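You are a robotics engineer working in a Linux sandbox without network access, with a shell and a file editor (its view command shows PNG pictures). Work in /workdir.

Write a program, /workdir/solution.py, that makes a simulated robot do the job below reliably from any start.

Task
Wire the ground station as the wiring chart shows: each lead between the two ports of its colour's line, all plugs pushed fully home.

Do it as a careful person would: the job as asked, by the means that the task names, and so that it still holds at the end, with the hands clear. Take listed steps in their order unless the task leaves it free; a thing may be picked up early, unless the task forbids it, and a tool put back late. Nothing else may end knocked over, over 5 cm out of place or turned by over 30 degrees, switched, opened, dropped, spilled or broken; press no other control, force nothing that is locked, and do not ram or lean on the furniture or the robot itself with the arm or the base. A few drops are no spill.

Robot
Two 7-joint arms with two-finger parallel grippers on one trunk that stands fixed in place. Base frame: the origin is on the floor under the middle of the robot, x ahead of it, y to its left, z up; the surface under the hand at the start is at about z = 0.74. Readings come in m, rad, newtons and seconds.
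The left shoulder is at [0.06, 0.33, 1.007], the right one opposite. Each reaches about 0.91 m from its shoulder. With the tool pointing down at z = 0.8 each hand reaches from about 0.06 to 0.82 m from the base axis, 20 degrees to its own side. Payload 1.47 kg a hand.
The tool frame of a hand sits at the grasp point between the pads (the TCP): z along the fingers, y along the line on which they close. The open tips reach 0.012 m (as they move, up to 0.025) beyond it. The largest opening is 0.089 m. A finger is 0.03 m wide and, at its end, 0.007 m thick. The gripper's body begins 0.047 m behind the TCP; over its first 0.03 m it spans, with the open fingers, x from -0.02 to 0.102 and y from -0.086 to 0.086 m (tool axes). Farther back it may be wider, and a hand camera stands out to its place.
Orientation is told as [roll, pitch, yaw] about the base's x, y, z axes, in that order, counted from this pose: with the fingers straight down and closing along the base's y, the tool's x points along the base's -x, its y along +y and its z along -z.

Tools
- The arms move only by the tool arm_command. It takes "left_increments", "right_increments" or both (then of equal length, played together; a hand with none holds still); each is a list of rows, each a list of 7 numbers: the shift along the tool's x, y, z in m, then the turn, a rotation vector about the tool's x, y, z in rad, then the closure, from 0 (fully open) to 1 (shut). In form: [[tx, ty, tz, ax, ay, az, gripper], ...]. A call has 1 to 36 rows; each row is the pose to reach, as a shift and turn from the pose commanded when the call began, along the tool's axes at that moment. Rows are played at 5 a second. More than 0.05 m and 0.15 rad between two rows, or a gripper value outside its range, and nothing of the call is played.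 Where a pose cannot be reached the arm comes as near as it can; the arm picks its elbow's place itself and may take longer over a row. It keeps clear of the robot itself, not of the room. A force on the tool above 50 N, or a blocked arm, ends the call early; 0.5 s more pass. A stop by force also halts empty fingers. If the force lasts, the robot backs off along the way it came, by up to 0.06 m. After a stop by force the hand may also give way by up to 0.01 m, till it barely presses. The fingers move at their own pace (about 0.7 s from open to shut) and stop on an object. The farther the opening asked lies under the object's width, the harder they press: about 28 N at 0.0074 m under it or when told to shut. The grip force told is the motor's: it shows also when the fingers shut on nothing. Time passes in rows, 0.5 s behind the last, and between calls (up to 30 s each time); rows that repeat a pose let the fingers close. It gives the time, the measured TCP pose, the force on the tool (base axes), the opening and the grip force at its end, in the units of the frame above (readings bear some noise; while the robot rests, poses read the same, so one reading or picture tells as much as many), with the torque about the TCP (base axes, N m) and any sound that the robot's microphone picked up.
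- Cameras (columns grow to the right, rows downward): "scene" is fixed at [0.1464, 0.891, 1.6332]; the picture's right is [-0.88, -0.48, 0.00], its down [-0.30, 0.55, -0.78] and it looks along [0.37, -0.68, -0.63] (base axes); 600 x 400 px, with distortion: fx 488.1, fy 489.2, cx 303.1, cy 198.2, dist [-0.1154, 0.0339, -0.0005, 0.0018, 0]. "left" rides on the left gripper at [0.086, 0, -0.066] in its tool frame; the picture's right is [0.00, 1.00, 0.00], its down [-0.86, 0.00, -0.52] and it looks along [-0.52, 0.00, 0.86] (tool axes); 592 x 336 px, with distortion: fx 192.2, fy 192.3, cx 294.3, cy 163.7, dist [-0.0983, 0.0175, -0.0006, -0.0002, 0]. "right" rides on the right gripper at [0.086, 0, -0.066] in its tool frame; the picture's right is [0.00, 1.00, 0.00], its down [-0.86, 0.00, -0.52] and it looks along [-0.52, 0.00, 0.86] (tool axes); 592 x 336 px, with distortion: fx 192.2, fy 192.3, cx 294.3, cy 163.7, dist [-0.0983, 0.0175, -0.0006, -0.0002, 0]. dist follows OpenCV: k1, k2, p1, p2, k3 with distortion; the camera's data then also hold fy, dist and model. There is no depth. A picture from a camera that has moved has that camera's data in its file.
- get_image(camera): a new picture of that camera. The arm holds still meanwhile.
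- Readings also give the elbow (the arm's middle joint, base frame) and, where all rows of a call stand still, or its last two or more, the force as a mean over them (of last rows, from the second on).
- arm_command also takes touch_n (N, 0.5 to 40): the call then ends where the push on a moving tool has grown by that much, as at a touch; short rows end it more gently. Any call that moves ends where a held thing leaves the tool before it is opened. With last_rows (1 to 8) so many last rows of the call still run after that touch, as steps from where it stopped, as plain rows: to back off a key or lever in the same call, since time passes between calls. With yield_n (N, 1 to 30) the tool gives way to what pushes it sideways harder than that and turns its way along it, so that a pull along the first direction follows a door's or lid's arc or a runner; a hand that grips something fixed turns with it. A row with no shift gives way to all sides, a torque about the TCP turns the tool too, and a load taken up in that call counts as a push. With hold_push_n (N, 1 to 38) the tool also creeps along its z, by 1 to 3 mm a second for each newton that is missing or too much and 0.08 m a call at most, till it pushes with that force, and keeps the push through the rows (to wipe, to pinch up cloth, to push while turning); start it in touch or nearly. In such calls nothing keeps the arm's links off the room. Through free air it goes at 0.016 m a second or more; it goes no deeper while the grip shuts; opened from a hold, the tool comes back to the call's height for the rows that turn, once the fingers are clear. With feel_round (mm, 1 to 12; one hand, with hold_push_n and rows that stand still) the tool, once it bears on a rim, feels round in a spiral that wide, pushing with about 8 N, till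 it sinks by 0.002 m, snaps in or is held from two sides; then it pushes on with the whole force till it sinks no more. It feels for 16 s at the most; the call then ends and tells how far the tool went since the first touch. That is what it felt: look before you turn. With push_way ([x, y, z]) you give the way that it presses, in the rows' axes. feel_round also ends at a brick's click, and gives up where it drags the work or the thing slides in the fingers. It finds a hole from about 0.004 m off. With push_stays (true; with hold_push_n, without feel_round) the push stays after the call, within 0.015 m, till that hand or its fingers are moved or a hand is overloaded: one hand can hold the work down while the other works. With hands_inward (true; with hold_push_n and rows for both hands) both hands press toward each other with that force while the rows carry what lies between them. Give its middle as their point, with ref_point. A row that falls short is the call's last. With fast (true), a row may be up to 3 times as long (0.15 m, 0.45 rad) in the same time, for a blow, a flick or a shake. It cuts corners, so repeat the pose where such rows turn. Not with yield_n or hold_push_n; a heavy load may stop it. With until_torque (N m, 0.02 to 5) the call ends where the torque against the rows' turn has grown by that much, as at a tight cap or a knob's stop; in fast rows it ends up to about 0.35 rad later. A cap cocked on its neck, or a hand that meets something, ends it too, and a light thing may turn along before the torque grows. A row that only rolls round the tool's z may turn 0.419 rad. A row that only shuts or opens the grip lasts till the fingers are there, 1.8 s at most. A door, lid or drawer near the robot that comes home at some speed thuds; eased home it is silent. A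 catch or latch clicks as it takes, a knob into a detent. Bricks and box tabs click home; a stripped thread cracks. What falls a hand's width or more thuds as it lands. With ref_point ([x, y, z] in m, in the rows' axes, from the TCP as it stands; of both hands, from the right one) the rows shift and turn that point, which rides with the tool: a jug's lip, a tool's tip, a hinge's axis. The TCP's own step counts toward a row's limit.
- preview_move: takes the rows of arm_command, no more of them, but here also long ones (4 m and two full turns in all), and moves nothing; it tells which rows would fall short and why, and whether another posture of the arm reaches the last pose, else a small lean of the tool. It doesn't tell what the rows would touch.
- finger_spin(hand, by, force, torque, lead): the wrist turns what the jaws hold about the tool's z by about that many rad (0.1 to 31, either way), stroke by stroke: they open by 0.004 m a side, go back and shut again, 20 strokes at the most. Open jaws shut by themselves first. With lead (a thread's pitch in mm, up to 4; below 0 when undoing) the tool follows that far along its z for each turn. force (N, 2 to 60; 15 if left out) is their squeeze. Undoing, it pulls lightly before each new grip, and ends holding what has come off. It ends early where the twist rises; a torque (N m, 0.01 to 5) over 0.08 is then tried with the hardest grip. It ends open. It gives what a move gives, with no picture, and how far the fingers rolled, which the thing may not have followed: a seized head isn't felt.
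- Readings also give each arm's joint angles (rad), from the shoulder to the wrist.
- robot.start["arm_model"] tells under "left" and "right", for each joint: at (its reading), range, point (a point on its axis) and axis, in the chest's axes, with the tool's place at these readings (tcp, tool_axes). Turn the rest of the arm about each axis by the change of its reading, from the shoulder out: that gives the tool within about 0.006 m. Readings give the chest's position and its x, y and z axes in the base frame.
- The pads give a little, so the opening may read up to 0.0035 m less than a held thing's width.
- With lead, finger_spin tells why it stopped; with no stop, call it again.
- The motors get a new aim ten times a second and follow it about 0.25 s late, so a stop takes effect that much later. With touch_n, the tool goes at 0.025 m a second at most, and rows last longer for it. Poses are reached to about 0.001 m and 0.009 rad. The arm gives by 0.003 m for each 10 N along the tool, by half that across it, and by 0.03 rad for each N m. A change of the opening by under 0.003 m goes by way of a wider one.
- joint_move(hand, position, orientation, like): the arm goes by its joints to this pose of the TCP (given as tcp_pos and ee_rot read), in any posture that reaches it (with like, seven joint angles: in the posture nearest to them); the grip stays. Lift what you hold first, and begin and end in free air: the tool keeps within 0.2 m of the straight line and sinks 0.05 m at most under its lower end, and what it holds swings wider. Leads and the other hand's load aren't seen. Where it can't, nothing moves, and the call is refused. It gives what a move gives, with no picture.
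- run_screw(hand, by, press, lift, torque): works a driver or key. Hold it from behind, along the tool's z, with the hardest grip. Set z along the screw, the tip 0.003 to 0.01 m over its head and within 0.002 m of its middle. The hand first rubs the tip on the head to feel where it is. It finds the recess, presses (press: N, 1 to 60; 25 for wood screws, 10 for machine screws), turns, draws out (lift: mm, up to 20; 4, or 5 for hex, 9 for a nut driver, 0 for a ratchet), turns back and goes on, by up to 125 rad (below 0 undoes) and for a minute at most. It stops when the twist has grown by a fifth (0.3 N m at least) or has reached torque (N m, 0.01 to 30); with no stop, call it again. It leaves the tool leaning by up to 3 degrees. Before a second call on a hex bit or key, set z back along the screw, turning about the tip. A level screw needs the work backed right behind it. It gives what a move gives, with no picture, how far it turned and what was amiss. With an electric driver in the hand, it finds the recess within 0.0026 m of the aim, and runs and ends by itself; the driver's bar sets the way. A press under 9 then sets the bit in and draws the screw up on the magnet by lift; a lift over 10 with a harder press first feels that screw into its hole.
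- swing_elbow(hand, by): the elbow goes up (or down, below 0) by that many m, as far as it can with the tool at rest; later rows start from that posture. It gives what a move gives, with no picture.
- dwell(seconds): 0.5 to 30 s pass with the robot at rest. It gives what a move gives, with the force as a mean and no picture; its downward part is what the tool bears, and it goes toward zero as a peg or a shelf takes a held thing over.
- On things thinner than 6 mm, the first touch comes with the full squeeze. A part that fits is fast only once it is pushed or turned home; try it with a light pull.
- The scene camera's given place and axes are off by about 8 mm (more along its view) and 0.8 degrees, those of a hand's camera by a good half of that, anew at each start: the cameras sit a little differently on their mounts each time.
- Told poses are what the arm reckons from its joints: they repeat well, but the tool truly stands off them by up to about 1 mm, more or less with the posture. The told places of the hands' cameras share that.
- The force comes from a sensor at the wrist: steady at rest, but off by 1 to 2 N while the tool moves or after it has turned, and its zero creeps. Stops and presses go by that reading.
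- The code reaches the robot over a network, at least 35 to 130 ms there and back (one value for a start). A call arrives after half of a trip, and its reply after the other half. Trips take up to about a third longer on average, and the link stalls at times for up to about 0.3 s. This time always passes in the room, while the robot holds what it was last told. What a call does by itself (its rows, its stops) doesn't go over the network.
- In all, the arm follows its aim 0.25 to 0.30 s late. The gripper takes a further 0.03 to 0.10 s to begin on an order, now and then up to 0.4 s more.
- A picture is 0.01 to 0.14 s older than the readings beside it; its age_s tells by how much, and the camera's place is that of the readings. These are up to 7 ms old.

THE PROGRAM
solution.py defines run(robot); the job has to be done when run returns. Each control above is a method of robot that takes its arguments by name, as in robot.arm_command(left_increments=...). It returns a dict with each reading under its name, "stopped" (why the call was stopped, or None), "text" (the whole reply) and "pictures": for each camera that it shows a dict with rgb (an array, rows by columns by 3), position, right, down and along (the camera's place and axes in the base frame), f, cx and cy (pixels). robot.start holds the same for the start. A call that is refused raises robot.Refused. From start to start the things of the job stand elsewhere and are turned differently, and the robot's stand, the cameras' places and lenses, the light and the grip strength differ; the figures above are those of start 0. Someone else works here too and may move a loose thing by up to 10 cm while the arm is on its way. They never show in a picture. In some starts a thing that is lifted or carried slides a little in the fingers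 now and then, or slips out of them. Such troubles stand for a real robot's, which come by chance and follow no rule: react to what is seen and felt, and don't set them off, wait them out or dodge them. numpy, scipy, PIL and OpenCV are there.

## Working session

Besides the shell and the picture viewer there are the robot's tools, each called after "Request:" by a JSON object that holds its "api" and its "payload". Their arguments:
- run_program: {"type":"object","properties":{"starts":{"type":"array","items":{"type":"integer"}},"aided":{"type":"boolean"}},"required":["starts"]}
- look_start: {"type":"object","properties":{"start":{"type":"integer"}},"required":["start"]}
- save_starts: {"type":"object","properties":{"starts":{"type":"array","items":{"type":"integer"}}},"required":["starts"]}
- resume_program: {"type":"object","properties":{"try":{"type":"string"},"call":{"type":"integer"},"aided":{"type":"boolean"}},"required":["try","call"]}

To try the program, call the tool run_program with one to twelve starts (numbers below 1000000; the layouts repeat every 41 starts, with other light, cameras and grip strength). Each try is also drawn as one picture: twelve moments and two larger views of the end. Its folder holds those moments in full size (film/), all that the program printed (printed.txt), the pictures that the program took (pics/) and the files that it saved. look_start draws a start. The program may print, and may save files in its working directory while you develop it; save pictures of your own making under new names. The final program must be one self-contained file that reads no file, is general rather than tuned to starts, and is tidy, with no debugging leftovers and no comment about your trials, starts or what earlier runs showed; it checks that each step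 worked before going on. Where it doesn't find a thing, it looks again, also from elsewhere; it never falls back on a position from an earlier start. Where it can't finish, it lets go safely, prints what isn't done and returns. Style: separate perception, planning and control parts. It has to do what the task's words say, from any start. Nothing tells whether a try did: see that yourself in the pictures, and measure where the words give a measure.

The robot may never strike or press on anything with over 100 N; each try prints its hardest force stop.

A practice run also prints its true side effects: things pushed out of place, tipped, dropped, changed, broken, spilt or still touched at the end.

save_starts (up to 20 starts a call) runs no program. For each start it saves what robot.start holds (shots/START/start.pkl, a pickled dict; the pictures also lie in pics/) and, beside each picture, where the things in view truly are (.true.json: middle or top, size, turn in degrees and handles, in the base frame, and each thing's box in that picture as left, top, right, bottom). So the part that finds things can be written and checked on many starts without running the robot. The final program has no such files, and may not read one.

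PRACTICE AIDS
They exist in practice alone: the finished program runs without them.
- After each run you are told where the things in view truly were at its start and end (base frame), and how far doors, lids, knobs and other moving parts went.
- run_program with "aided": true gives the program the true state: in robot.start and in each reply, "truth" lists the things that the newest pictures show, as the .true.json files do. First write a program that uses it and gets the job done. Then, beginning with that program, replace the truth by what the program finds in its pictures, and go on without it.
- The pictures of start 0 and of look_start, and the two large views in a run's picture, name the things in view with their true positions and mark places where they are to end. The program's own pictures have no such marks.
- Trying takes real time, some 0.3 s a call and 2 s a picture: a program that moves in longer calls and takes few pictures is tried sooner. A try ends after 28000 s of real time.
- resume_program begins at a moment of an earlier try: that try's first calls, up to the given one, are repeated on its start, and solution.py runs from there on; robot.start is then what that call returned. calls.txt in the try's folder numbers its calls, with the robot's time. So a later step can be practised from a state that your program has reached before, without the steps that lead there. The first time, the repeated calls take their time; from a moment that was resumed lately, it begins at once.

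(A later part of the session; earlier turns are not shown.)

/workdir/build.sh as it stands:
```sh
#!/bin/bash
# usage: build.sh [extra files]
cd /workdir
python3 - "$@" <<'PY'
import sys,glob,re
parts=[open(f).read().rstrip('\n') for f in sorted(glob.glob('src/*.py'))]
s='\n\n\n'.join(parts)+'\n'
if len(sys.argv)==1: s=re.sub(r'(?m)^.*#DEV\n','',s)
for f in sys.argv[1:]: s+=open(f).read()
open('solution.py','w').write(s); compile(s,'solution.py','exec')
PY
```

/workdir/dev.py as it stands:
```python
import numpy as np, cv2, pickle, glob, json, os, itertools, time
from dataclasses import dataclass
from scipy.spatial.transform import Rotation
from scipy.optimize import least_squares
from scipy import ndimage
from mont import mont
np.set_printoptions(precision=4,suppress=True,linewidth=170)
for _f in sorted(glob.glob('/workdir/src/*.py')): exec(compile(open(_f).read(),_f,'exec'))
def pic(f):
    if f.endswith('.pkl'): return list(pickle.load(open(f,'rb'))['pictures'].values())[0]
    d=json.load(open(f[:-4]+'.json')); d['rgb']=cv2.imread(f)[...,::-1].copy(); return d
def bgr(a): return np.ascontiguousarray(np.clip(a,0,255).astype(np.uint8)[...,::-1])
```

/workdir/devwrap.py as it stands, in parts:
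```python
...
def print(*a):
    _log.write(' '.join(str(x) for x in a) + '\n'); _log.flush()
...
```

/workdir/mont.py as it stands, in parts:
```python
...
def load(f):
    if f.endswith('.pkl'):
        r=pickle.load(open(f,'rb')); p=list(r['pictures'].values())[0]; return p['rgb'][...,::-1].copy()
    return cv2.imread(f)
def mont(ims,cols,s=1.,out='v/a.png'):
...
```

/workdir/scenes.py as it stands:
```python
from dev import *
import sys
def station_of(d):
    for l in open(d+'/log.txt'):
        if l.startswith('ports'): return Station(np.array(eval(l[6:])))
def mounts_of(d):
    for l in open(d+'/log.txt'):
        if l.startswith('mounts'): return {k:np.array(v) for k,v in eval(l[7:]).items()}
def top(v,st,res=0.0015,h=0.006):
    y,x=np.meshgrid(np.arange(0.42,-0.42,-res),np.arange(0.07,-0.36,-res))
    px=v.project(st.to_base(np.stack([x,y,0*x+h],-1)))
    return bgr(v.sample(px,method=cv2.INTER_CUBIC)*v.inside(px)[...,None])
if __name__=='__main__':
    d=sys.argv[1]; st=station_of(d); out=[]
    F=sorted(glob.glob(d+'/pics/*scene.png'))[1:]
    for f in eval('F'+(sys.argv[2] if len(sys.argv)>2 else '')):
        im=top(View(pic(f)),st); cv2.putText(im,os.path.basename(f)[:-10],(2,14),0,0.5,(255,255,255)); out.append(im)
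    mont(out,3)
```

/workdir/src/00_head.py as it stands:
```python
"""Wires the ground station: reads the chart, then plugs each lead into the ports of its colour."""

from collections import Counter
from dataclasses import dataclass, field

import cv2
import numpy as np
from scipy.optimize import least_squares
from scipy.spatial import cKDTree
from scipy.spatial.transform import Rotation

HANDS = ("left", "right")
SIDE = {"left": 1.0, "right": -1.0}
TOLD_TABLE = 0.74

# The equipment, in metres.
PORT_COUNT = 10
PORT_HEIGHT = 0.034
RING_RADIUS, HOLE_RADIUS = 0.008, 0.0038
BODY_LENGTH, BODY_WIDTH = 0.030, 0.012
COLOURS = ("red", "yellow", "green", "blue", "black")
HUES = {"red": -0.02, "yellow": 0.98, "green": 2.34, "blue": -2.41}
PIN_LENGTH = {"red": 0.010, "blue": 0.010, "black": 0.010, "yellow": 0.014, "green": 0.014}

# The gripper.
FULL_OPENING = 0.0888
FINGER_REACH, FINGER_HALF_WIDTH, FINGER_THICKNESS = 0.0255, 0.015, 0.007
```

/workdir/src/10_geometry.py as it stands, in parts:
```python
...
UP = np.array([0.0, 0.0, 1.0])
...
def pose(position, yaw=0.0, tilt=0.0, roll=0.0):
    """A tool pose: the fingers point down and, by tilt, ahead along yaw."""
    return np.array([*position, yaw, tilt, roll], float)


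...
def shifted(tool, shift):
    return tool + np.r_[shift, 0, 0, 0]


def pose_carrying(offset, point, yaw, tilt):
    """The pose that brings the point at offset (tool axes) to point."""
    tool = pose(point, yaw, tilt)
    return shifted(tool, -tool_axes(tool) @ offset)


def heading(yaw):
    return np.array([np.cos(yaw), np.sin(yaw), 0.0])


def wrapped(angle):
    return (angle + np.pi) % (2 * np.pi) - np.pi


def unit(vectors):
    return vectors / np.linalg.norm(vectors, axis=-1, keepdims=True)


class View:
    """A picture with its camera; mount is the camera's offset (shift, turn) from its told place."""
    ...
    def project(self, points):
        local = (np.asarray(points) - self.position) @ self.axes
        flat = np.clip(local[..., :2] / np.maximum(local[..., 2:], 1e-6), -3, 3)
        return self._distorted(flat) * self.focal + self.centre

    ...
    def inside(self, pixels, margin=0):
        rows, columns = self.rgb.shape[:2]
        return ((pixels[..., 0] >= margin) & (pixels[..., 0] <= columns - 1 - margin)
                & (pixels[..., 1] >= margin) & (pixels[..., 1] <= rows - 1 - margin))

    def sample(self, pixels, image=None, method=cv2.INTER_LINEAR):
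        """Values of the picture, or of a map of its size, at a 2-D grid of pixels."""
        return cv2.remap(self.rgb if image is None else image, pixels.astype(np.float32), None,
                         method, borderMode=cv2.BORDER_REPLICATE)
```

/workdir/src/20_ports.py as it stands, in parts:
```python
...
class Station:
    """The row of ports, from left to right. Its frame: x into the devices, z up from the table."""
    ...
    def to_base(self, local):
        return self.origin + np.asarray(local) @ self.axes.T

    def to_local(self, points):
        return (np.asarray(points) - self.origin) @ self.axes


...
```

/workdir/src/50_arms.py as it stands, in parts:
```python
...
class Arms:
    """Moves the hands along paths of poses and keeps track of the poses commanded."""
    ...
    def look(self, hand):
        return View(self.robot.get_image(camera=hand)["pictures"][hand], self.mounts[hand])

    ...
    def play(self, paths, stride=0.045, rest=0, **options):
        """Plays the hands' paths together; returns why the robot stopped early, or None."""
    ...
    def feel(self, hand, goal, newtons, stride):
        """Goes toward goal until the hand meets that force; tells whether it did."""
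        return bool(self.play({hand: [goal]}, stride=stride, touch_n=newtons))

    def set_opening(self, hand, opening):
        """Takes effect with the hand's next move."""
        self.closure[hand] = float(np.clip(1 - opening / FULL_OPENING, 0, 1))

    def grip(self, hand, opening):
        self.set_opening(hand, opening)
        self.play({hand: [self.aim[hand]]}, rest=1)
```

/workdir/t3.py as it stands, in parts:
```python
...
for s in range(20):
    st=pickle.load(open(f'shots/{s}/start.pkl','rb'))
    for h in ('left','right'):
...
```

View /workdir/v/a.png

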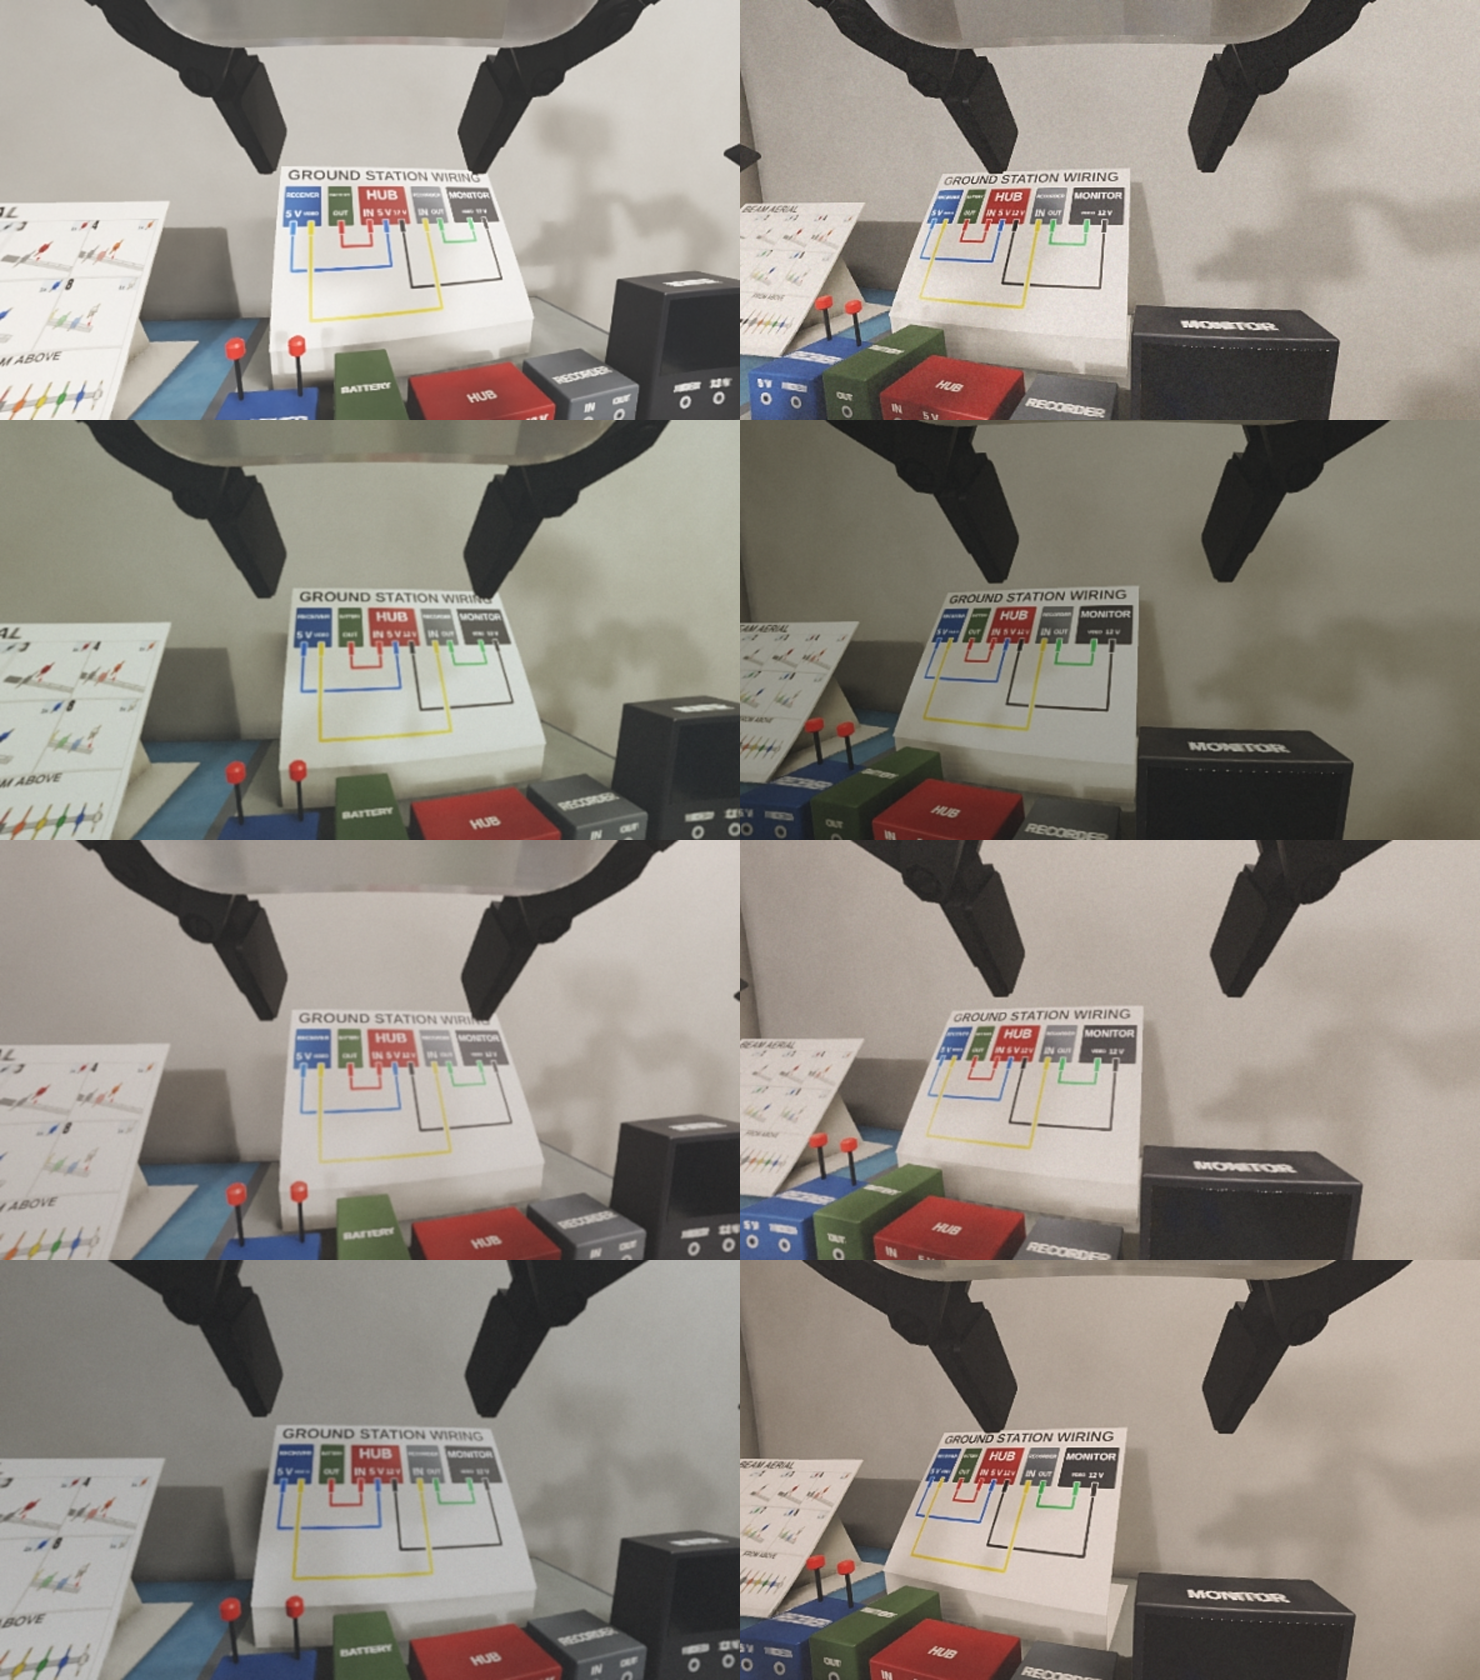

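```bash
cd /workdir && cat > src/25_chart.py <<'E'
# ============================================================================ perception: chart


def hue_and_saturation(rgb):
    red, green, blue = np.moveaxis(rgb, -1, 0)
    a, b = red - (green + blue) / 2, 0.866 * (green - blue)
    return np.arctan2(b, a), np.hypot(a, b) / np.maximum(rgb.max(-1), 1e-3)


def ink_colour(shade):
    """The colour of a line, from its shade relative to the paper."""
    hue, saturation = hue_and_saturation(shade)
    if saturation * shade.max() < 0.2 * (1 - shade.min()):
        return "black"
    return min(HUES, key=lambda colour: abs(wrapped(hue - HUES[colour])))


def chart_readings(view, station):
    """The ports' colours, once for each level cut through the chart that crosses all ten lines."""
    step = 0.001
    y, z = np.meshgrid(np.arange(0.4, -0.4, -step), np.arange(0.08, 0.30, step))
    pixels = view.project(station.to_base(np.stack([np.full_like(y, CHART_DISTANCE), y, z], -1)))
    sheet = cv2.GaussianBlur(view.sample(pixels), (0, 0), sigmaX=0.8, sigmaY=2.0)
    shade = sheet / np.maximum(cv2.morphologyEx(sheet, cv2.MORPH_CLOSE, np.ones((1, 19), np.uint8)), 1)
    port_places = station.to_local(station.ports)[:, 1]
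    readings = []
    for row in shade:
        lines, _ = find_peaks(1 - row.min(1), height=0.13, prominence=0.1, distance=9)
        colours = [ink_colour(row[line]) for line in lines]
        for first in range(len(lines) - PORT_COUNT + 1):
            span = slice(first, first + PORT_COUNT)
            if (all(colours[span].count(colour) == 2 for colour in COLOURS)
                    and np.corrcoef(lines[span], port_places)[0, 1] < -0.99):
                readings.append(tuple(colours[span]))
    return readings


def agreed_wiring(readings):
    """The reading that nearly all cuts agree on, or None."""
    for wiring, count in Counter(readings).most_common(1):
        if count >= max(10, 0.8 * len(readings)):
            return wiring
    return None
E
sed -i 's/^from scipy.spatial import cKDTree/from scipy.signal import find_peaks\nfrom scipy.spatial import cKDTree/; s/^PORT_HEIGHT = 0.034/PORT_HEIGHT = 0.034\nCHART_DISTANCE = 0.24/' src/00_head.py
python3 - <<'E'
from scenes import *
for s in (2,3,4,11):
    d=f'runs/007_start{s}'; st=station_of(d); M=mounts_of(d)
    F=sorted(glob.glob(d+'/pics/*.png'),key=lambda f:int(os.path.basename(f).split('_')[0]))
    for f in F[15:17]:
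        t=time.time(); r=chart_readings(View(pic(f),M[f[:-4].split('_')[-1]]),st); print(s,Counter(r),round(time.time()-t,2))
T=json.load(open(glob.glob('shots/4/pics/*scene.true.json')[0]))
for t in (T if isinstance(T,list) else T.get('things')): 
    if 'green' in t['name'] or 'table' in t['name'] or 'mat' in t['name']: print(t)
E
grep -n -B12 -A6 "0.0115" runs/007_start11/log.txt | cut -c1-230 | tail -50
```

```text
2 Counter({('blue', 'yellow', 'red', 'red', 'blue', 'black', 'yellow', 'green', 'green', 'black'): 31}) 0.08
2 Counter({('blue', 'yellow', 'red', 'red', 'blue', 'black', 'yellow', 'green', 'green', 'black'): 30, ('yellow', 'blue', 'red', 'red', 'blue', 'black', 'yellow', 'green', 'green', 'black'): 1}) 0.07
3 Counter({('blue', 'yellow', 'red', 'red', 'blue', 'black', 'yellow', 'green', 'green', 'black'): 32, ('black', 'blue', 'yellow', 'red', 'red', 'blue', 'black', 'yellow', 'green', 'green'): 15, ('yellow', 'blue', 'red', 'red', 'blue', 'black', 'yellow', 'green', 'green', 'black'): 1}) 0.08
3 Counter({('blue', 'yellow', 'red', 'red', 'blue', 'black', 'yellow', 'green', 'green', 'black'): 32}) 0.08
4 Counter({('blue', 'yellow', 'red', 'red', 'blue', 'black', 'yellow', 'green', 'green', 'black'): 31}) 0.06
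4 Counter({('blue', 'yellow', 'red', 'red', 'blue', 'black', 'yellow', 'green', 'green', 'black'): 31}) 0.07
11 Counter({('black', 'blue', 'yellow', 'red', 'red', 'blue', 'black', 'yellow', 'green', 'green'): 34, ('blue', 'yellow', 'red', 'red', 'blue', 'black', 'yellow', 'green', 'green', 'black'): 34}) 0.08
11 Counter({('blue', 'yellow', 'red', 'red', 'blue', 'black', 'yellow', 'green', 'green', 'black'): 33}) 0.08
{'name': 'green lead', 'centre': [0.413, 0.265, 0.743], 'corners': [[0.338, 0.274, 0.742], [0.343, 0.234, 0.742], [0.509, 0.253, 0.746], [0.503, 0.302, 0.746]], 'top_z': 0.746, 'box': [223, 304, 345, 345]}
{'name': 'green plug', 'centre': [0.532, 0.307, 0.746], 'size': [0.012, 0.012, 0.044], 'yaw': -82.0, 'tilt': 90, 'foot_top_z': [0.74, 0.752], 'box': [194, 307, 225, 320]}
{'name': 'green plug', 'centre': [0.539, 0.255, 0.746], 'size': [0.012, 0.012, 0.044], 'yaw': -86.0, 'tilt': 90, 'foot_top_z': [0.74, 0.752], 'box': [214, 296, 242, 309]}
68-PLUG 5 black [-0.0938  0.0587  0.0066] 72.0 85
69-HAND left False 0.5701378765669742 0.5842889249807851
70-  #57 arm t=63.9 real=98 r [0.331,-0.5202,1.0519] [-0.002,0.002,0.002] F[0.2,-0.2,0.6] w0.089 e1.20    
71-  #58 arm t=66.9 real=100 l [0.4755,0.0643,0.8403] [0.005,-0.101,1.262] F[-0.7,0.0,0.8] w0.089 e1.26    
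72-  #59 image left [ 0.4476 -0.0241  0.8969]
73-  #60 arm t=68.2 real=102 l [0.5245,0.0276,0.8406] [0.003,-0.099,1.259] F[-0.6,-0.1,0.5] w0.089 e1.23    
74-  #61 image left [ 0.4966 -0.0608  0.8976]
75-  #62 arm t=69.5 real=104 l [0.532,0.046,0.8155] [0.002,-0.281,1.259] F[-0.7,-0.4,0.8] w0.0256 e1.22    
76-  #63 image left [ 0.5011 -0.051   0.8547]
77-  #64 arm t=70.6 real=106 l [0.5336,0.0454,0.7801] [-0.003,-0.283,1.262] F[-1.1,0.9,5.9] w0.0256 e1.20    
78-  #65 arm t=71.8 real=108 l [0.5329,0.0454,0.7802] [-0.005,-0.281,1.264] F[-1.1,0.2,1.9] w0.0256 e1.20 {'touch_n': 3}  stopped in row 3 (left hand): the force on the tool changed by as much as was asked; the commanded pose now 
79-  #66 arm t=72.6 real=109 l [0.5331,0.0465,0.7802] [-0.004,-0.281,1.262] F[-0.1,-0.2,0.3] w0.0256 e1.20    
80:  #67 arm t=73.8 real=113 l [0.5327,0.0461,0.7802] [0.005,-0.281,1.26] F[0.1,0.2,0.1] w0.0115 e1.20    
81-H [-0.0153  0.      0.039 ]
82-  #68 image left [ 0.5019 -0.0509  0.8197]
83-  #69 arm t=77.1 real=121 l [0.5305,0.0096,0.842] [-0.002,-0.281,0.291] F[0.6,0.1,-0.3] w0.0 e1.24   stopped in row 13 (left hand): the held thing left the tool; the commanded pose is now the measured one 
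84-  #70 image left [ 0.4334 -0.0196  0.8811]
85-RING [ 0.0002 -0.9124  0.2062]
86-  #71 arm t=79.2 real=123 l [0.5954,-0.0018,0.8071] [0.007,-0.279,-0.004] F[0.6,0.1,-0.3] w0.0 e1.19    
--
551-PLUG 3 red [-0.0512 -0.0182  0.0056] 15.000000000000009 90
552-HAND left False 0.5628663497540006 0.5394278721468007
553-  #465 arm t=514.3 real=855 r [0.3299,-0.5197,1.0517] [0.007,0.0,0.0] F[0.0,0.5,0.2] w0.089 e1.09    
554-  #466 arm t=515.9 real=857 l [0.5238,0.0439,0.839] [0.004,-0.098,0.264] F[0.1,0.2,0.0] w0.089 e1.05    
555-  #467 image left [0.4347 0.0198 0.896 ]
556-  #468 arm t=517.5 real=859 l [0.5242,-0.0712,0.8395] [0.004,-0.098,0.264] F[0.1,0.4,0.1] w0.089 e1.05    
557-  #469 image left [ 0.4349 -0.0956  0.8964]
558-  #470 arm t=518.8 real=861 l [0.558,-0.0136,0.8146] [0.002,-0.277,0.264] F[-0.2,0.0,0.3] w0.0256 e1.05    
559-  #471 image left [ 0.4602 -0.0399  0.8543]
560-  #472 arm t=519.9 real=865 l [0.5588,-0.0136,0.7778] [0.002,-0.277,0.262] F[0.6,0.0,2.4] w0.0256 e1.03    
561-  #473 arm t=521.3 real=870 l [0.5585,-0.0138,0.7765] [0.002,-0.277,0.262] F[0.2,0.4,2.4] w0.0253 e1.03 {'touch_n': 3}  stopped in row 4 (left hand): the force on the tool changed by as much as was asked; the commanded pose no
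562-  #474 arm t=522.1 real=872 l [0.5584,-0.0138,0.7769] [0.002,-0.277,0.262] F[0.4,0.3,1.7] w0.0256 e1.03    
563:  #475 arm t=523.3 real=876 l [0.5586,-0.0142,0.7777] [0.0,-0.277,0.262] F[0.1,0.4,3.2] w0.0115 e1.03    
564-H [-0.0156  0.      0.0374]
565-  #476 image left [ 0.4608 -0.0407  0.8175]
566-  #477 arm t=524.6 real=885 l [-0.1089,-0.2147,1.2228] [0.234,-0.178,0.696] F[253.2,1919.7,753.9] w0.0259 e1.22   stopped in row 1: the simulation cannot go on; the commanded pose is now the measured one 
```

```bash
cd /workdir && python3 - <<'E'
import re
s=open('src/25_chart.py').read()
s=s.replace("""                    and np.corrcoef(lines[span], port_places)[0, 1] < -0.99):
""","""                    and np.corrcoef(lines[span], port_places)[0, 1] < -0.99):
                CC.append((colours[first],np.corrcoef(lines[span], port_places)[0, 1]))
""")
open('/tmp/c.py','w').write(s)
from scenes import *
exec(s)
CC=[]
for s in (2,3,4,11):
    d=f'runs/007_start{s}'; st=station_of(d); M=mounts_of(d)
    F=sorted(glob.glob(d+'/pics/*.png'),key=lambda f:int(os.path.basename(f).split('_')[0]))
    for f in F[15:17]:
        CC.clear(); r=chart_readings(View(pic(f),M[f[:-4].split('_')[-1]]),st)
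        print(s,{c:(round(min(v for k,v in CC if k==c),4),round(max(v for k,v in CC if k==c),4)) for c in set(k for k,_ in CC)})
d='runs/007_start11'
F=sorted(glob.glob(d+'/pics/*.png'),key=lambda f:int(os.path.basename(f).split('_')[0]))
L=[json.loads(l) for l in open(d+'/truth.jsonl')]
I=[l for l in L if l['call']=='get_image']
k=[i for i,l in enumerate(I) if l['n']==476][0]
mont([cv2.imread(f)[::-1,::-1][60:300,150:450].copy() for f in F[3+k-3:3+k+1]],2,2.2)
E
```

```text
2 {'blue': (np.float64(-1.0), np.float64(-0.9999))}
2 {'blue': (np.float64(-1.0), np.float64(-0.9999)), 'yellow': (np.float64(-0.9984), np.float64(-0.9984))}
3 {'blue': (np.float64(-1.0), np.float64(-1.0)), 'yellow': (np.float64(-0.9981), np.float64(-0.9981)), 'black': (np.float64(-0.9948), np.float64(-0.9946))}
3 {'blue': (np.float64(-1.0), np.float64(-1.0))}
4 {'blue': (np.float64(-1.0), np.float64(-1.0))}
4 {'blue': (np.float64(-1.0), np.float64(-1.0))}
11 {'black': (np.float64(-0.995), np.float64(-0.9943)), 'blue': (np.float64(-0.9999), np.float64(-0.9998))}
11 {'blue': (np.float64(-0.9999), np.float64(-0.9998))}
```

View /workdir/v/a.png

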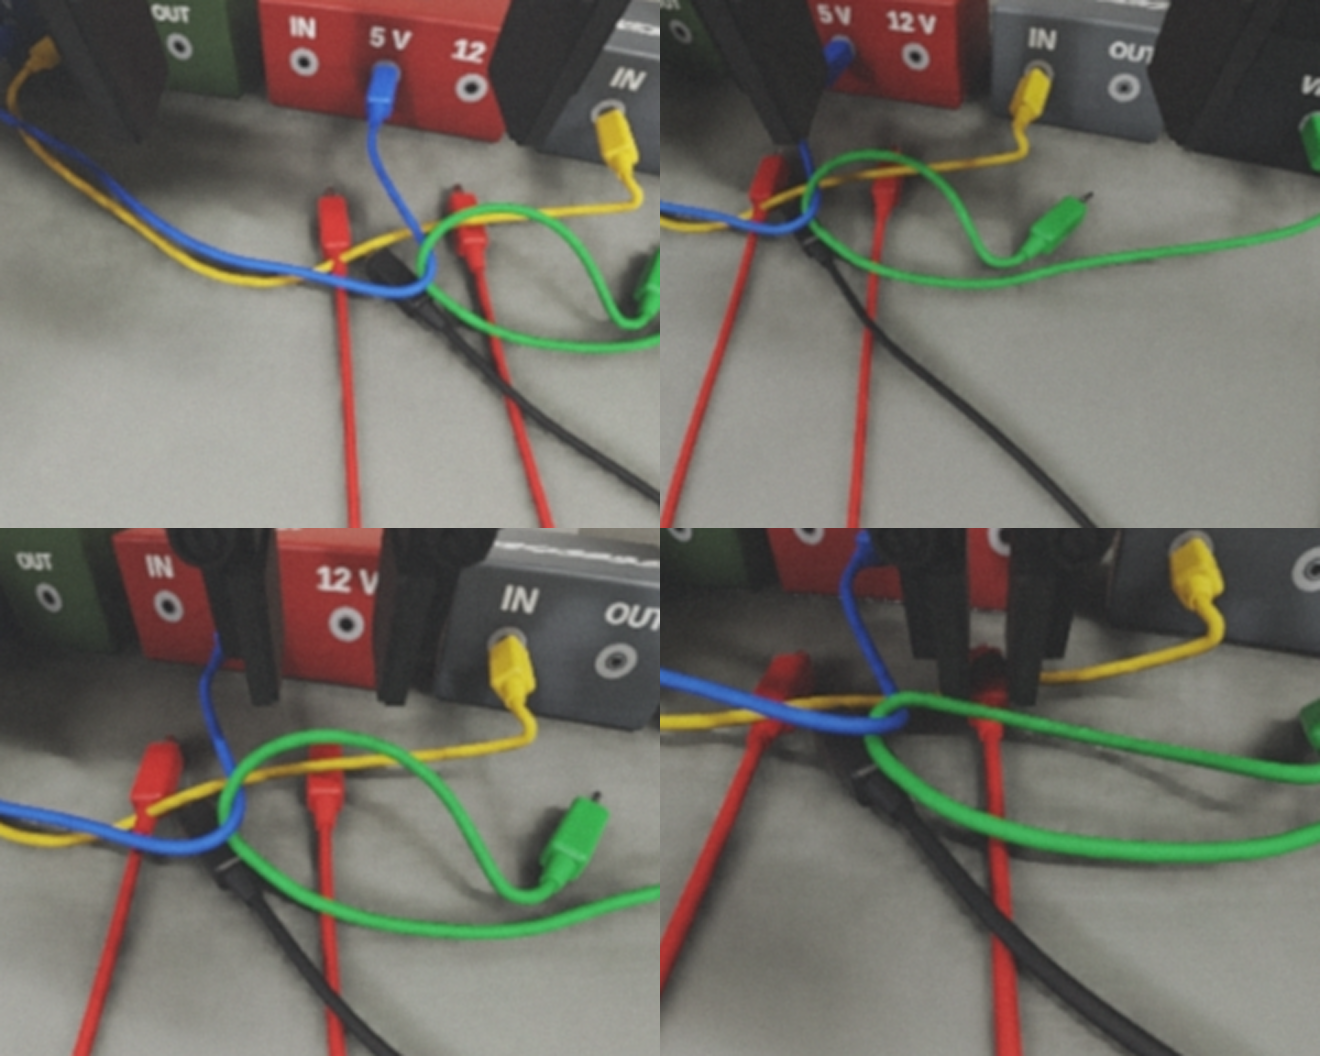

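```bash
cd /workdir && sed -i 's/< -0.99):/< -0.9995):/' src/25_chart.py && python3 - <<'E'
from scenes import *
out=[]
for s in range(20):
    S=pickle.load(open(f'shots/{s}/start.pkl','rb'))
    T=sum([json.load(open(f)) if isinstance(json.load(open(f)),list) else json.load(open(f))['things'] for f in glob.glob(f'shots/{s}/pics/*.true.json')],[])
    names={t['name'] for t in T}
    if s==0: print(names)
    ch=[t for t in T if 'wiring' in t['name'] or t['name']=='chart'][0]
    o=np.array([ch['centre'][0]-0.24,ch['centre'][1],0.74])
    res=0.003
    y,x=np.meshgrid(np.arange(0.6,-0.6,-res),np.arange(0.12,-0.45,-res))
    P=o+np.stack([x,y,0*x],-1); acc=0;W=1e-9
    for c,p in S['pictures'].items():
        v=View(p); px=v.project(P)
        w=v.inside(px)*1e-4 if c=='scene' else (v.inside(px)&((px[...,1]<186)|((px[...,1]<285)&(abs(px[...,0]-294)<55))|((px[...,1]<225)&(abs(px[...,0]-294)>125))))/(np.linalg.norm(P-v.position,axis=-1)/0.8)**20
        acc=acc+v.sample(px)*w[...,None]; W=W+w
    im=bgr(acc/W[...,None])
    for t in T:
        if 'plug' in t['name']:
            c=np.array(t['centre'])-o; h=heading(np.radians(t['yaw']+90))*0.02
            f=lambda p:(int((0.6-p[1])/res),int((0.12-p[0])/res))
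            cv2.line(im,f(c-h),f(c+h),{'red':(0,0,255),'blue':(255,0,0),'green':(0,255,0),'yellow':(0,255,255),'black':(0,0,0)}[t['name'].split()[0]],2)
    cv2.putText(im,str(s),(2,14),0,0.5,(255,255,255)); out.append(im)
mont(out,4)
E
```

```text
{'green lead', 'red lead', 'red plug', 'blue plug', 'black plug', 'yellow lead', 'blue lead', 'signal booster', 'green plug', 'black lead', 'yellow plug'}Traceback (most recent call last):
  File "<stdin>", line 8, in <module>
IndexError: list index out of range
```

View /workdir/v/a.png

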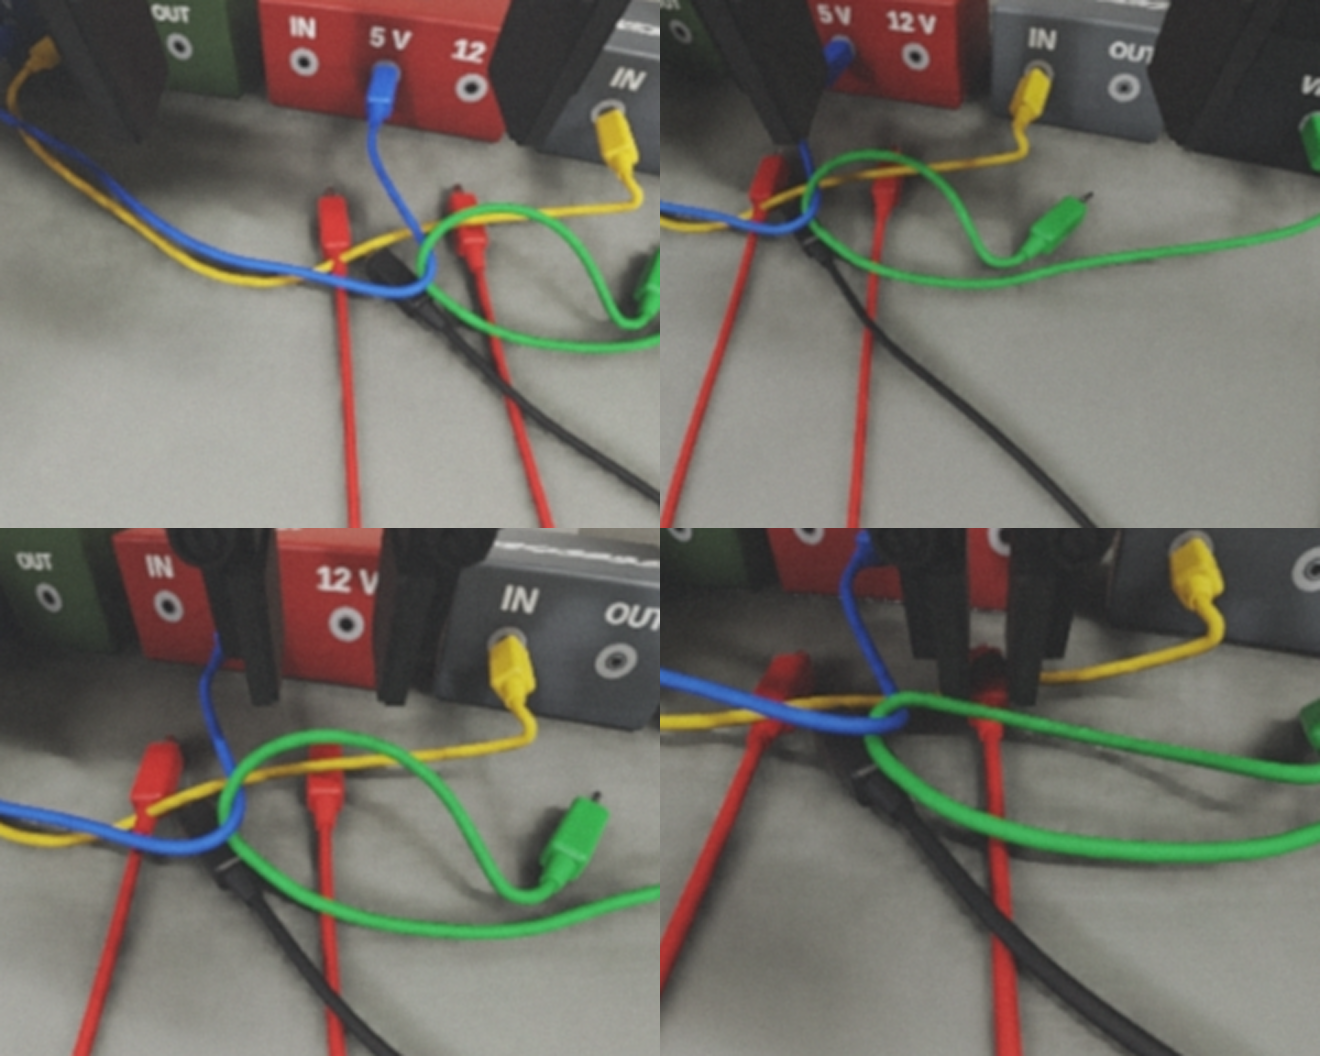

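```bash
cd /workdir && python3 - <<'E'
from scenes import *
out=[]
for s in range(20):
    S=pickle.load(open(f'shots/{s}/start.pkl','rb'))
    T=sum([json.load(open(f)) if isinstance(json.load(open(f)),list) else json.load(open(f))['things'] for f in glob.glob(f'shots/{s}/pics/*.true.json')],[])
    o=np.array([0.6,0,0.74])
    res=0.003
    y,x=np.meshgrid(np.arange(0.6,-0.6,-res),np.arange(0.14,-0.46,-res))
    P=o+np.stack([x,y,0*x],-1); acc=0;W=1e-9
    for c,p in S['pictures'].items():
        v=View(p); px=v.project(P)
        w=v.inside(px)*1e-4 if c=='scene' else (v.inside(px)&((px[...,1]<186)|((px[...,1]<285)&(abs(px[...,0]-294)<55))|((px[...,1]<225)&(abs(px[...,0]-294)>125))))/(np.linalg.norm(P-v.position,axis=-1)/0.8)**20
        acc=acc+v.sample(px)*w[...,None]; W=W+w
    im=bgr(acc/W[...,None])
    for t in T:
        if 'plug' in t['name']:
            c=np.array(t['centre'])-o; h=heading(np.radians(t['yaw']+90))*0.02
            f=lambda p:(int((0.6-p[1])/res),int((0.14-p[0])/res))
            cv2.line(im,f(c-h),f(c+h),{'red':(0,0,255),'blue':(255,0,0),'green':(0,255,0),'yellow':(0,255,255),'black':(0,0,0)}[t['name'].split()[0]],2)
    cv2.putText(im,str(s),(2,14),0,0.5,(255,255,255)); out.append(im)
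mont(out,4)
E
```

```text
(no output)
```

View /workdir/v/a.png

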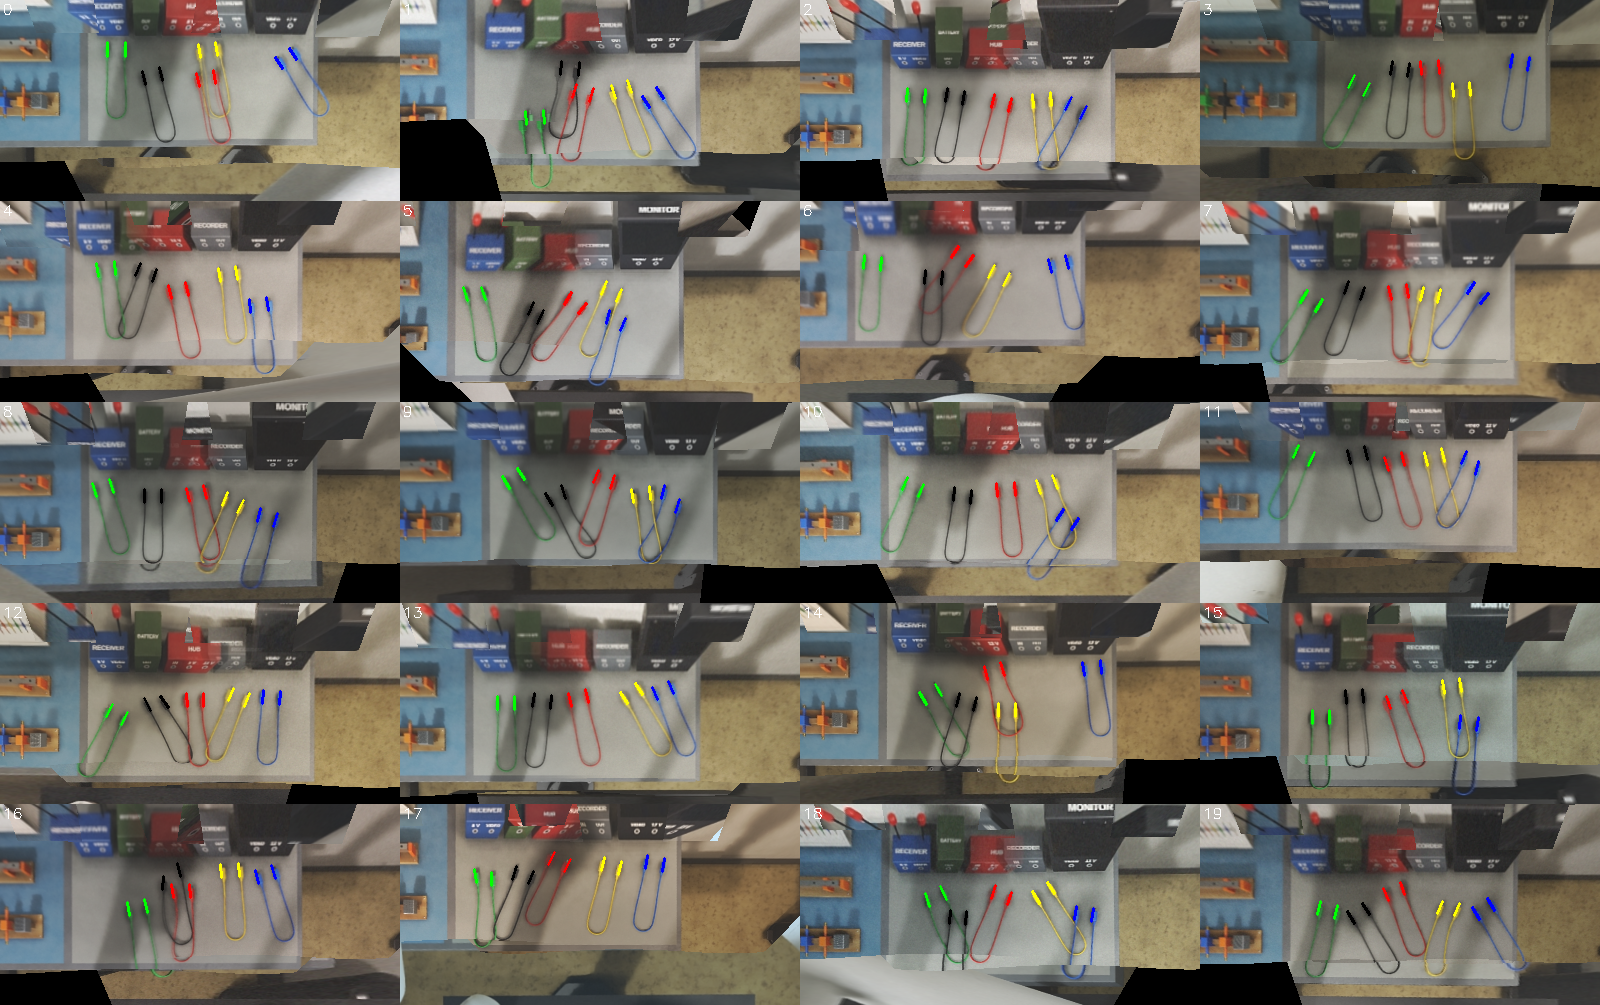

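```bash
cd /workdir && grep -h -B3 "left the tool" runs/007*/log.txt | grep -v image | cut -c1-170; grep -h "^ports" runs/007_start4/log.txt; python3 - <<'E'
import pickle
S=pickle.load(open('shots/4/start.pkl','rb'))
print(S['arm_model']['left']); print(S['pictures']['left']['f'], S['left_tcp_pos'])
E
cat > exp2.py <<'E'

def true_plugs():
    out = []
    for t in SPY.truth:
        if 'plug' in t['name']:
            c = t['name'].split()[0]; yaw = wrapped(np.radians(t['yaw'] + 90))
            out.append((c, np.array(t['centre']) + heading(yaw) * (0.015 - PIN_LENGTH[c] / 2), yaw, t.get('tilt')))
    return out

def run(robot):
    arms = Arms(robot)
    st = Station(np.array(PORTS))
    first = abs(robot.start['pictures']['left']['f'] - F4) < 1e-3
    def shot(tag, c, hands=()):
        robot.get_image(camera='scene'); print('SHOT', tag, [(st.to_local(t['centre']).round(3).tolist(), t.get('yaw', 0) + 90, t.get('tilt')) for t in SPY.truth if t['name'] == c + ' plug'])
        for h in hands: arms.look(h)
    def L(x, y, z, yaw=0, tilt=0.28): return pose(st.to_base([x, y, z]), yaw, tilt)
    def pick(h, c, sgn, tilt=0.28):
        robot.get_image(camera='scene')
        c, front, yaw, tl = max([p for p in true_plugs() if p[0] == c], key=lambda p: sgn * p[1][1])
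        g = pose_carrying([-0.015, 0, FINGER_REACH], front - 0.004 * heading(yaw), yaw, tilt)
        g[2] = 0.74 + FINGER_REACH * np.cos(tilt) + 0.015 * np.sin(tilt) + 0.0015
        arms.set_opening(h, 0.026)
        arms.play({h: [shifted(g, 0.045 * UP)]}, rest=1)
        arms.play({h: [g]}, stride=0.012); arms.grip(h, 0)
        return g
    h = 'left'
    arms.play({'right': [pose([0.40, -0.42, 0.98], 1.3, 1.0)]})
    if first:
        g = pick(h, 'green', -1)
        for z in (0.15, 0.3, 0.38, 0.45):
            arms.play({h: [L(-0.12, 0.2, z, 0, 0.5)]}, stride=0.025, rest=1); shot(z, 'green', ['right'])
        for k in range(3): shot('wait', 'green')
        arms.look(h)
        arms.play({h: [L(-0.04, 0.25, 0.45, 0, 0.5)]}, stride=0.015, rest=1)
        for k in range(3): shot('moved', 'green')
        for p in ((-0.04, 0.25, 0.40), (-0.07, 0.23, 0.35), (-0.11, 0.19, 0.27), (-0.13, 0.12, 0.17), (-0.10, 0.05, 0.08), (-0.04, 0.03, 0.06)):
            arms.play({h: [L(*p, 0, 0.4)]}, stride=0.02); shot(p, 'green', ['right'])
        arms.play({h: [L(-0.06, 0.03, 0.032, 0, 0.28)]}, stride=0.02); arms.grip(h, 0.026); arms.play({h: [L(-0.14, 0.17, 0.19, 0, 0)]}, rest=1); shot('end', 'green', [h])
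    else:
        robot.get_image(camera='scene')
        for c in ('red', 'yellow'):
            h = 'left' if c == 'red' else 'right'
            if c == 'yellow': arms.play({'left': [pose([0.40, 0.45, 0.98], -1.3, 1.0)], 'right': [L(-0.25, -0.13, 0.2, 0, 0)]}); arms.look('right')
            P = [p for p in true_plugs() if p[0] == c]
            T = [t for t in SPY.truth if t['name'] == c + ' lead'][0]; print(T)
            C = np.array(sorted(T['corners'])[:2]).mean(0); d = unit(((P[0][1] + P[1][1]) / 2 - C) * [1, 1, 0]); C = C - 0.012 * d
            g = pose([C[0], C[1], 0.74 + 0.0262], np.arctan2(d[1], d[0]) + SIDE[h] * np.pi / 2, 0)
            arms.set_opening(h, 0.035)
            arms.play({h: [shifted(g, 0.045 * UP)]}, rest=1); arms.look(h)
            arms.play({h: [shifted(g, 0.007 * UP)]}, stride=0.02)
            arms.feel(h, shifted(g, -0.005 * UP), 3, 0.002)
            arms.play({h: [shifted(arms.aim[h], 0.001 * UP)]}); arms.grip(h, 0); shot('grip', c, [h]); g = arms.aim[h]
            o = HANDS[h == 'left']
            for dx, z in ((0.03, 0.1), (0.1, 0.2), (0.17, 0.25), (0.17, 0.21), (0.13, 0.17), (0.06, 0.09), (0.0, 0.004)):
                arms.play({h: [shifted(g, dx * d + z * UP)]}, stride=0.02, rest=1); shot((dx, z), c, [o])
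            arms.grip(h, 0.03); arms.play({h: [shifted(g, 0.05 * UP), L(-0.14, st.to_local(g[:3])[1], 0.19, 0, 0)]}, rest=1); shot('end', c, [h])
    r = robot.swing_elbow(hand='left', by=0.2); print(r['text'])
    r = robot.joint_move(hand='left', position=[0.33, 0.5, 1.05], orientation=[0, 0, 0], like=robot.start['left_joint angles']); print(r['text'])
E
python3 - <<'E'
import pickle
from scenes import *
S=pickle.load(open('shots/4/start.pkl','rb'))
open('exp2.py','a').write(f"PORTS={station_of('runs/007_start4').ports.tolist()}\nF4={S['pictures']['left']['f']}\n")
E
./build.sh exp2.py devwrap.py
```

```text
  #67 arm t=73.8 real=113 l [0.5327,0.0461,0.7802] [0.005,-0.281,1.26] F[0.1,0.2,0.1] w0.0115 e1.20    
H [-0.0153  0.      0.039 ]
  #69 arm t=77.1 real=121 l [0.5305,0.0096,0.842] [-0.002,-0.281,0.291] F[0.6,0.1,-0.3] w0.0 e1.24   stopped in row 13 (left hand): the held thing left the tool; the comm
--
  #64 arm t=65.5 real=104 l [0.421,0.0337,0.7798] [-0.009,-0.281,1.155] F[-0.1,1.1,5.8] w0.0259 e1.26    
  #65 arm t=66.6 real=105 l [0.4211,0.0336,0.78] [-0.007,-0.281,1.154] F[-0.5,0.1,2.7] w0.0256 e1.26 {'touch_n': 3}  stopped in row 3 (left hand): the force on the tool c
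  #66 arm t=67.5 real=106 l [0.4198,0.0341,0.7802] [-0.005,-0.283,1.152] F[0.5,0.0,0.5] w0.0256 e1.26    
  #67 arm t=68.9 real=110 l [0.4195,0.0348,0.7797] [-0.005,-0.283,1.152] F[0.1,0.2,0.1] w0.0 e1.26   stopped in row 2 (left hand): the held thing left the tool; the comma
--
  #364 arm t=413.7 real=683 l [0.563,-0.0784,0.769] [0.0,-0.285,-0.545] F[-1.1,-0.3,0.2] w0.0121 e1.02    
H [-0.0171  0.      0.029 ]
  #366 arm t=415.8 real=688 l [0.5516,-0.0249,0.8302] [-0.002,-0.289,-0.33] F[0.5,0.8,-0.1] w0.0 e1.05   stopped in row 7 (left hand): the held thing left the tool; the c
ports [[0.5848, 0.32944, 0.77424], [0.58477, 0.28556, 0.77424], [0.58468, 0.20982, 0.77424], [0.58455, 0.13606, 0.77422], [0.58447, 0.09221, 0.77431], [0.58451, 0.04826, 0.77425], [0.58443, -0.01971, 0.77434], [0.58441, -0.0636, 0.77431], [0.58439, -0.15915, 0.77427], [0.5844, -0.2069, 0.77423]]
{'at': [1.16728, -0.673, -0.67509, 2.2157, -0.40125, 1.48632, -2.50071], 'range': [[-3.05433, 3.05433], [-2.02458, 2.05949], [-3.05433, 3.05433], [-0.05236, 3.15905], [-3.05433, 3.05433], [-1.65806, 3.10669], [-3.05433, 3.05433]], 'point': [[0.06, 0.33, 0.0], [0.06, 0.33, 0.0], [-0.0117, 0.498, 0.2291], [0.0311, 0.4814, 0.2547], [0.3272, 0.2976, 0.2979], [0.3272, 0.2976, 0.2979], [0.3882, 0.2519, 0.2012]], 'axis': [[0.0, 0.0, -1.0], [0.9197, 0.3926, 0.0], [0.2447, -0.5733, -0.782], [0.5261, 0.756, -0.3896], [-0.798, 0.5972, 0.0812], [0.5992, 0.8006, -0.0003], [-0.0023, 0.0021, 1.0]], 'slides': [False, False, False, False, False, False, False], 'tcp': [0.3886, 0.2516, 0.0514], 'tool_axes': [[-1.0, 0.0015, -0.0023], [0.0015, 1.0, -0.0021], [0.0023, -0.0021, -1.0]]}
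192.2 [0.3884, 0.2516, 1.0584]
```

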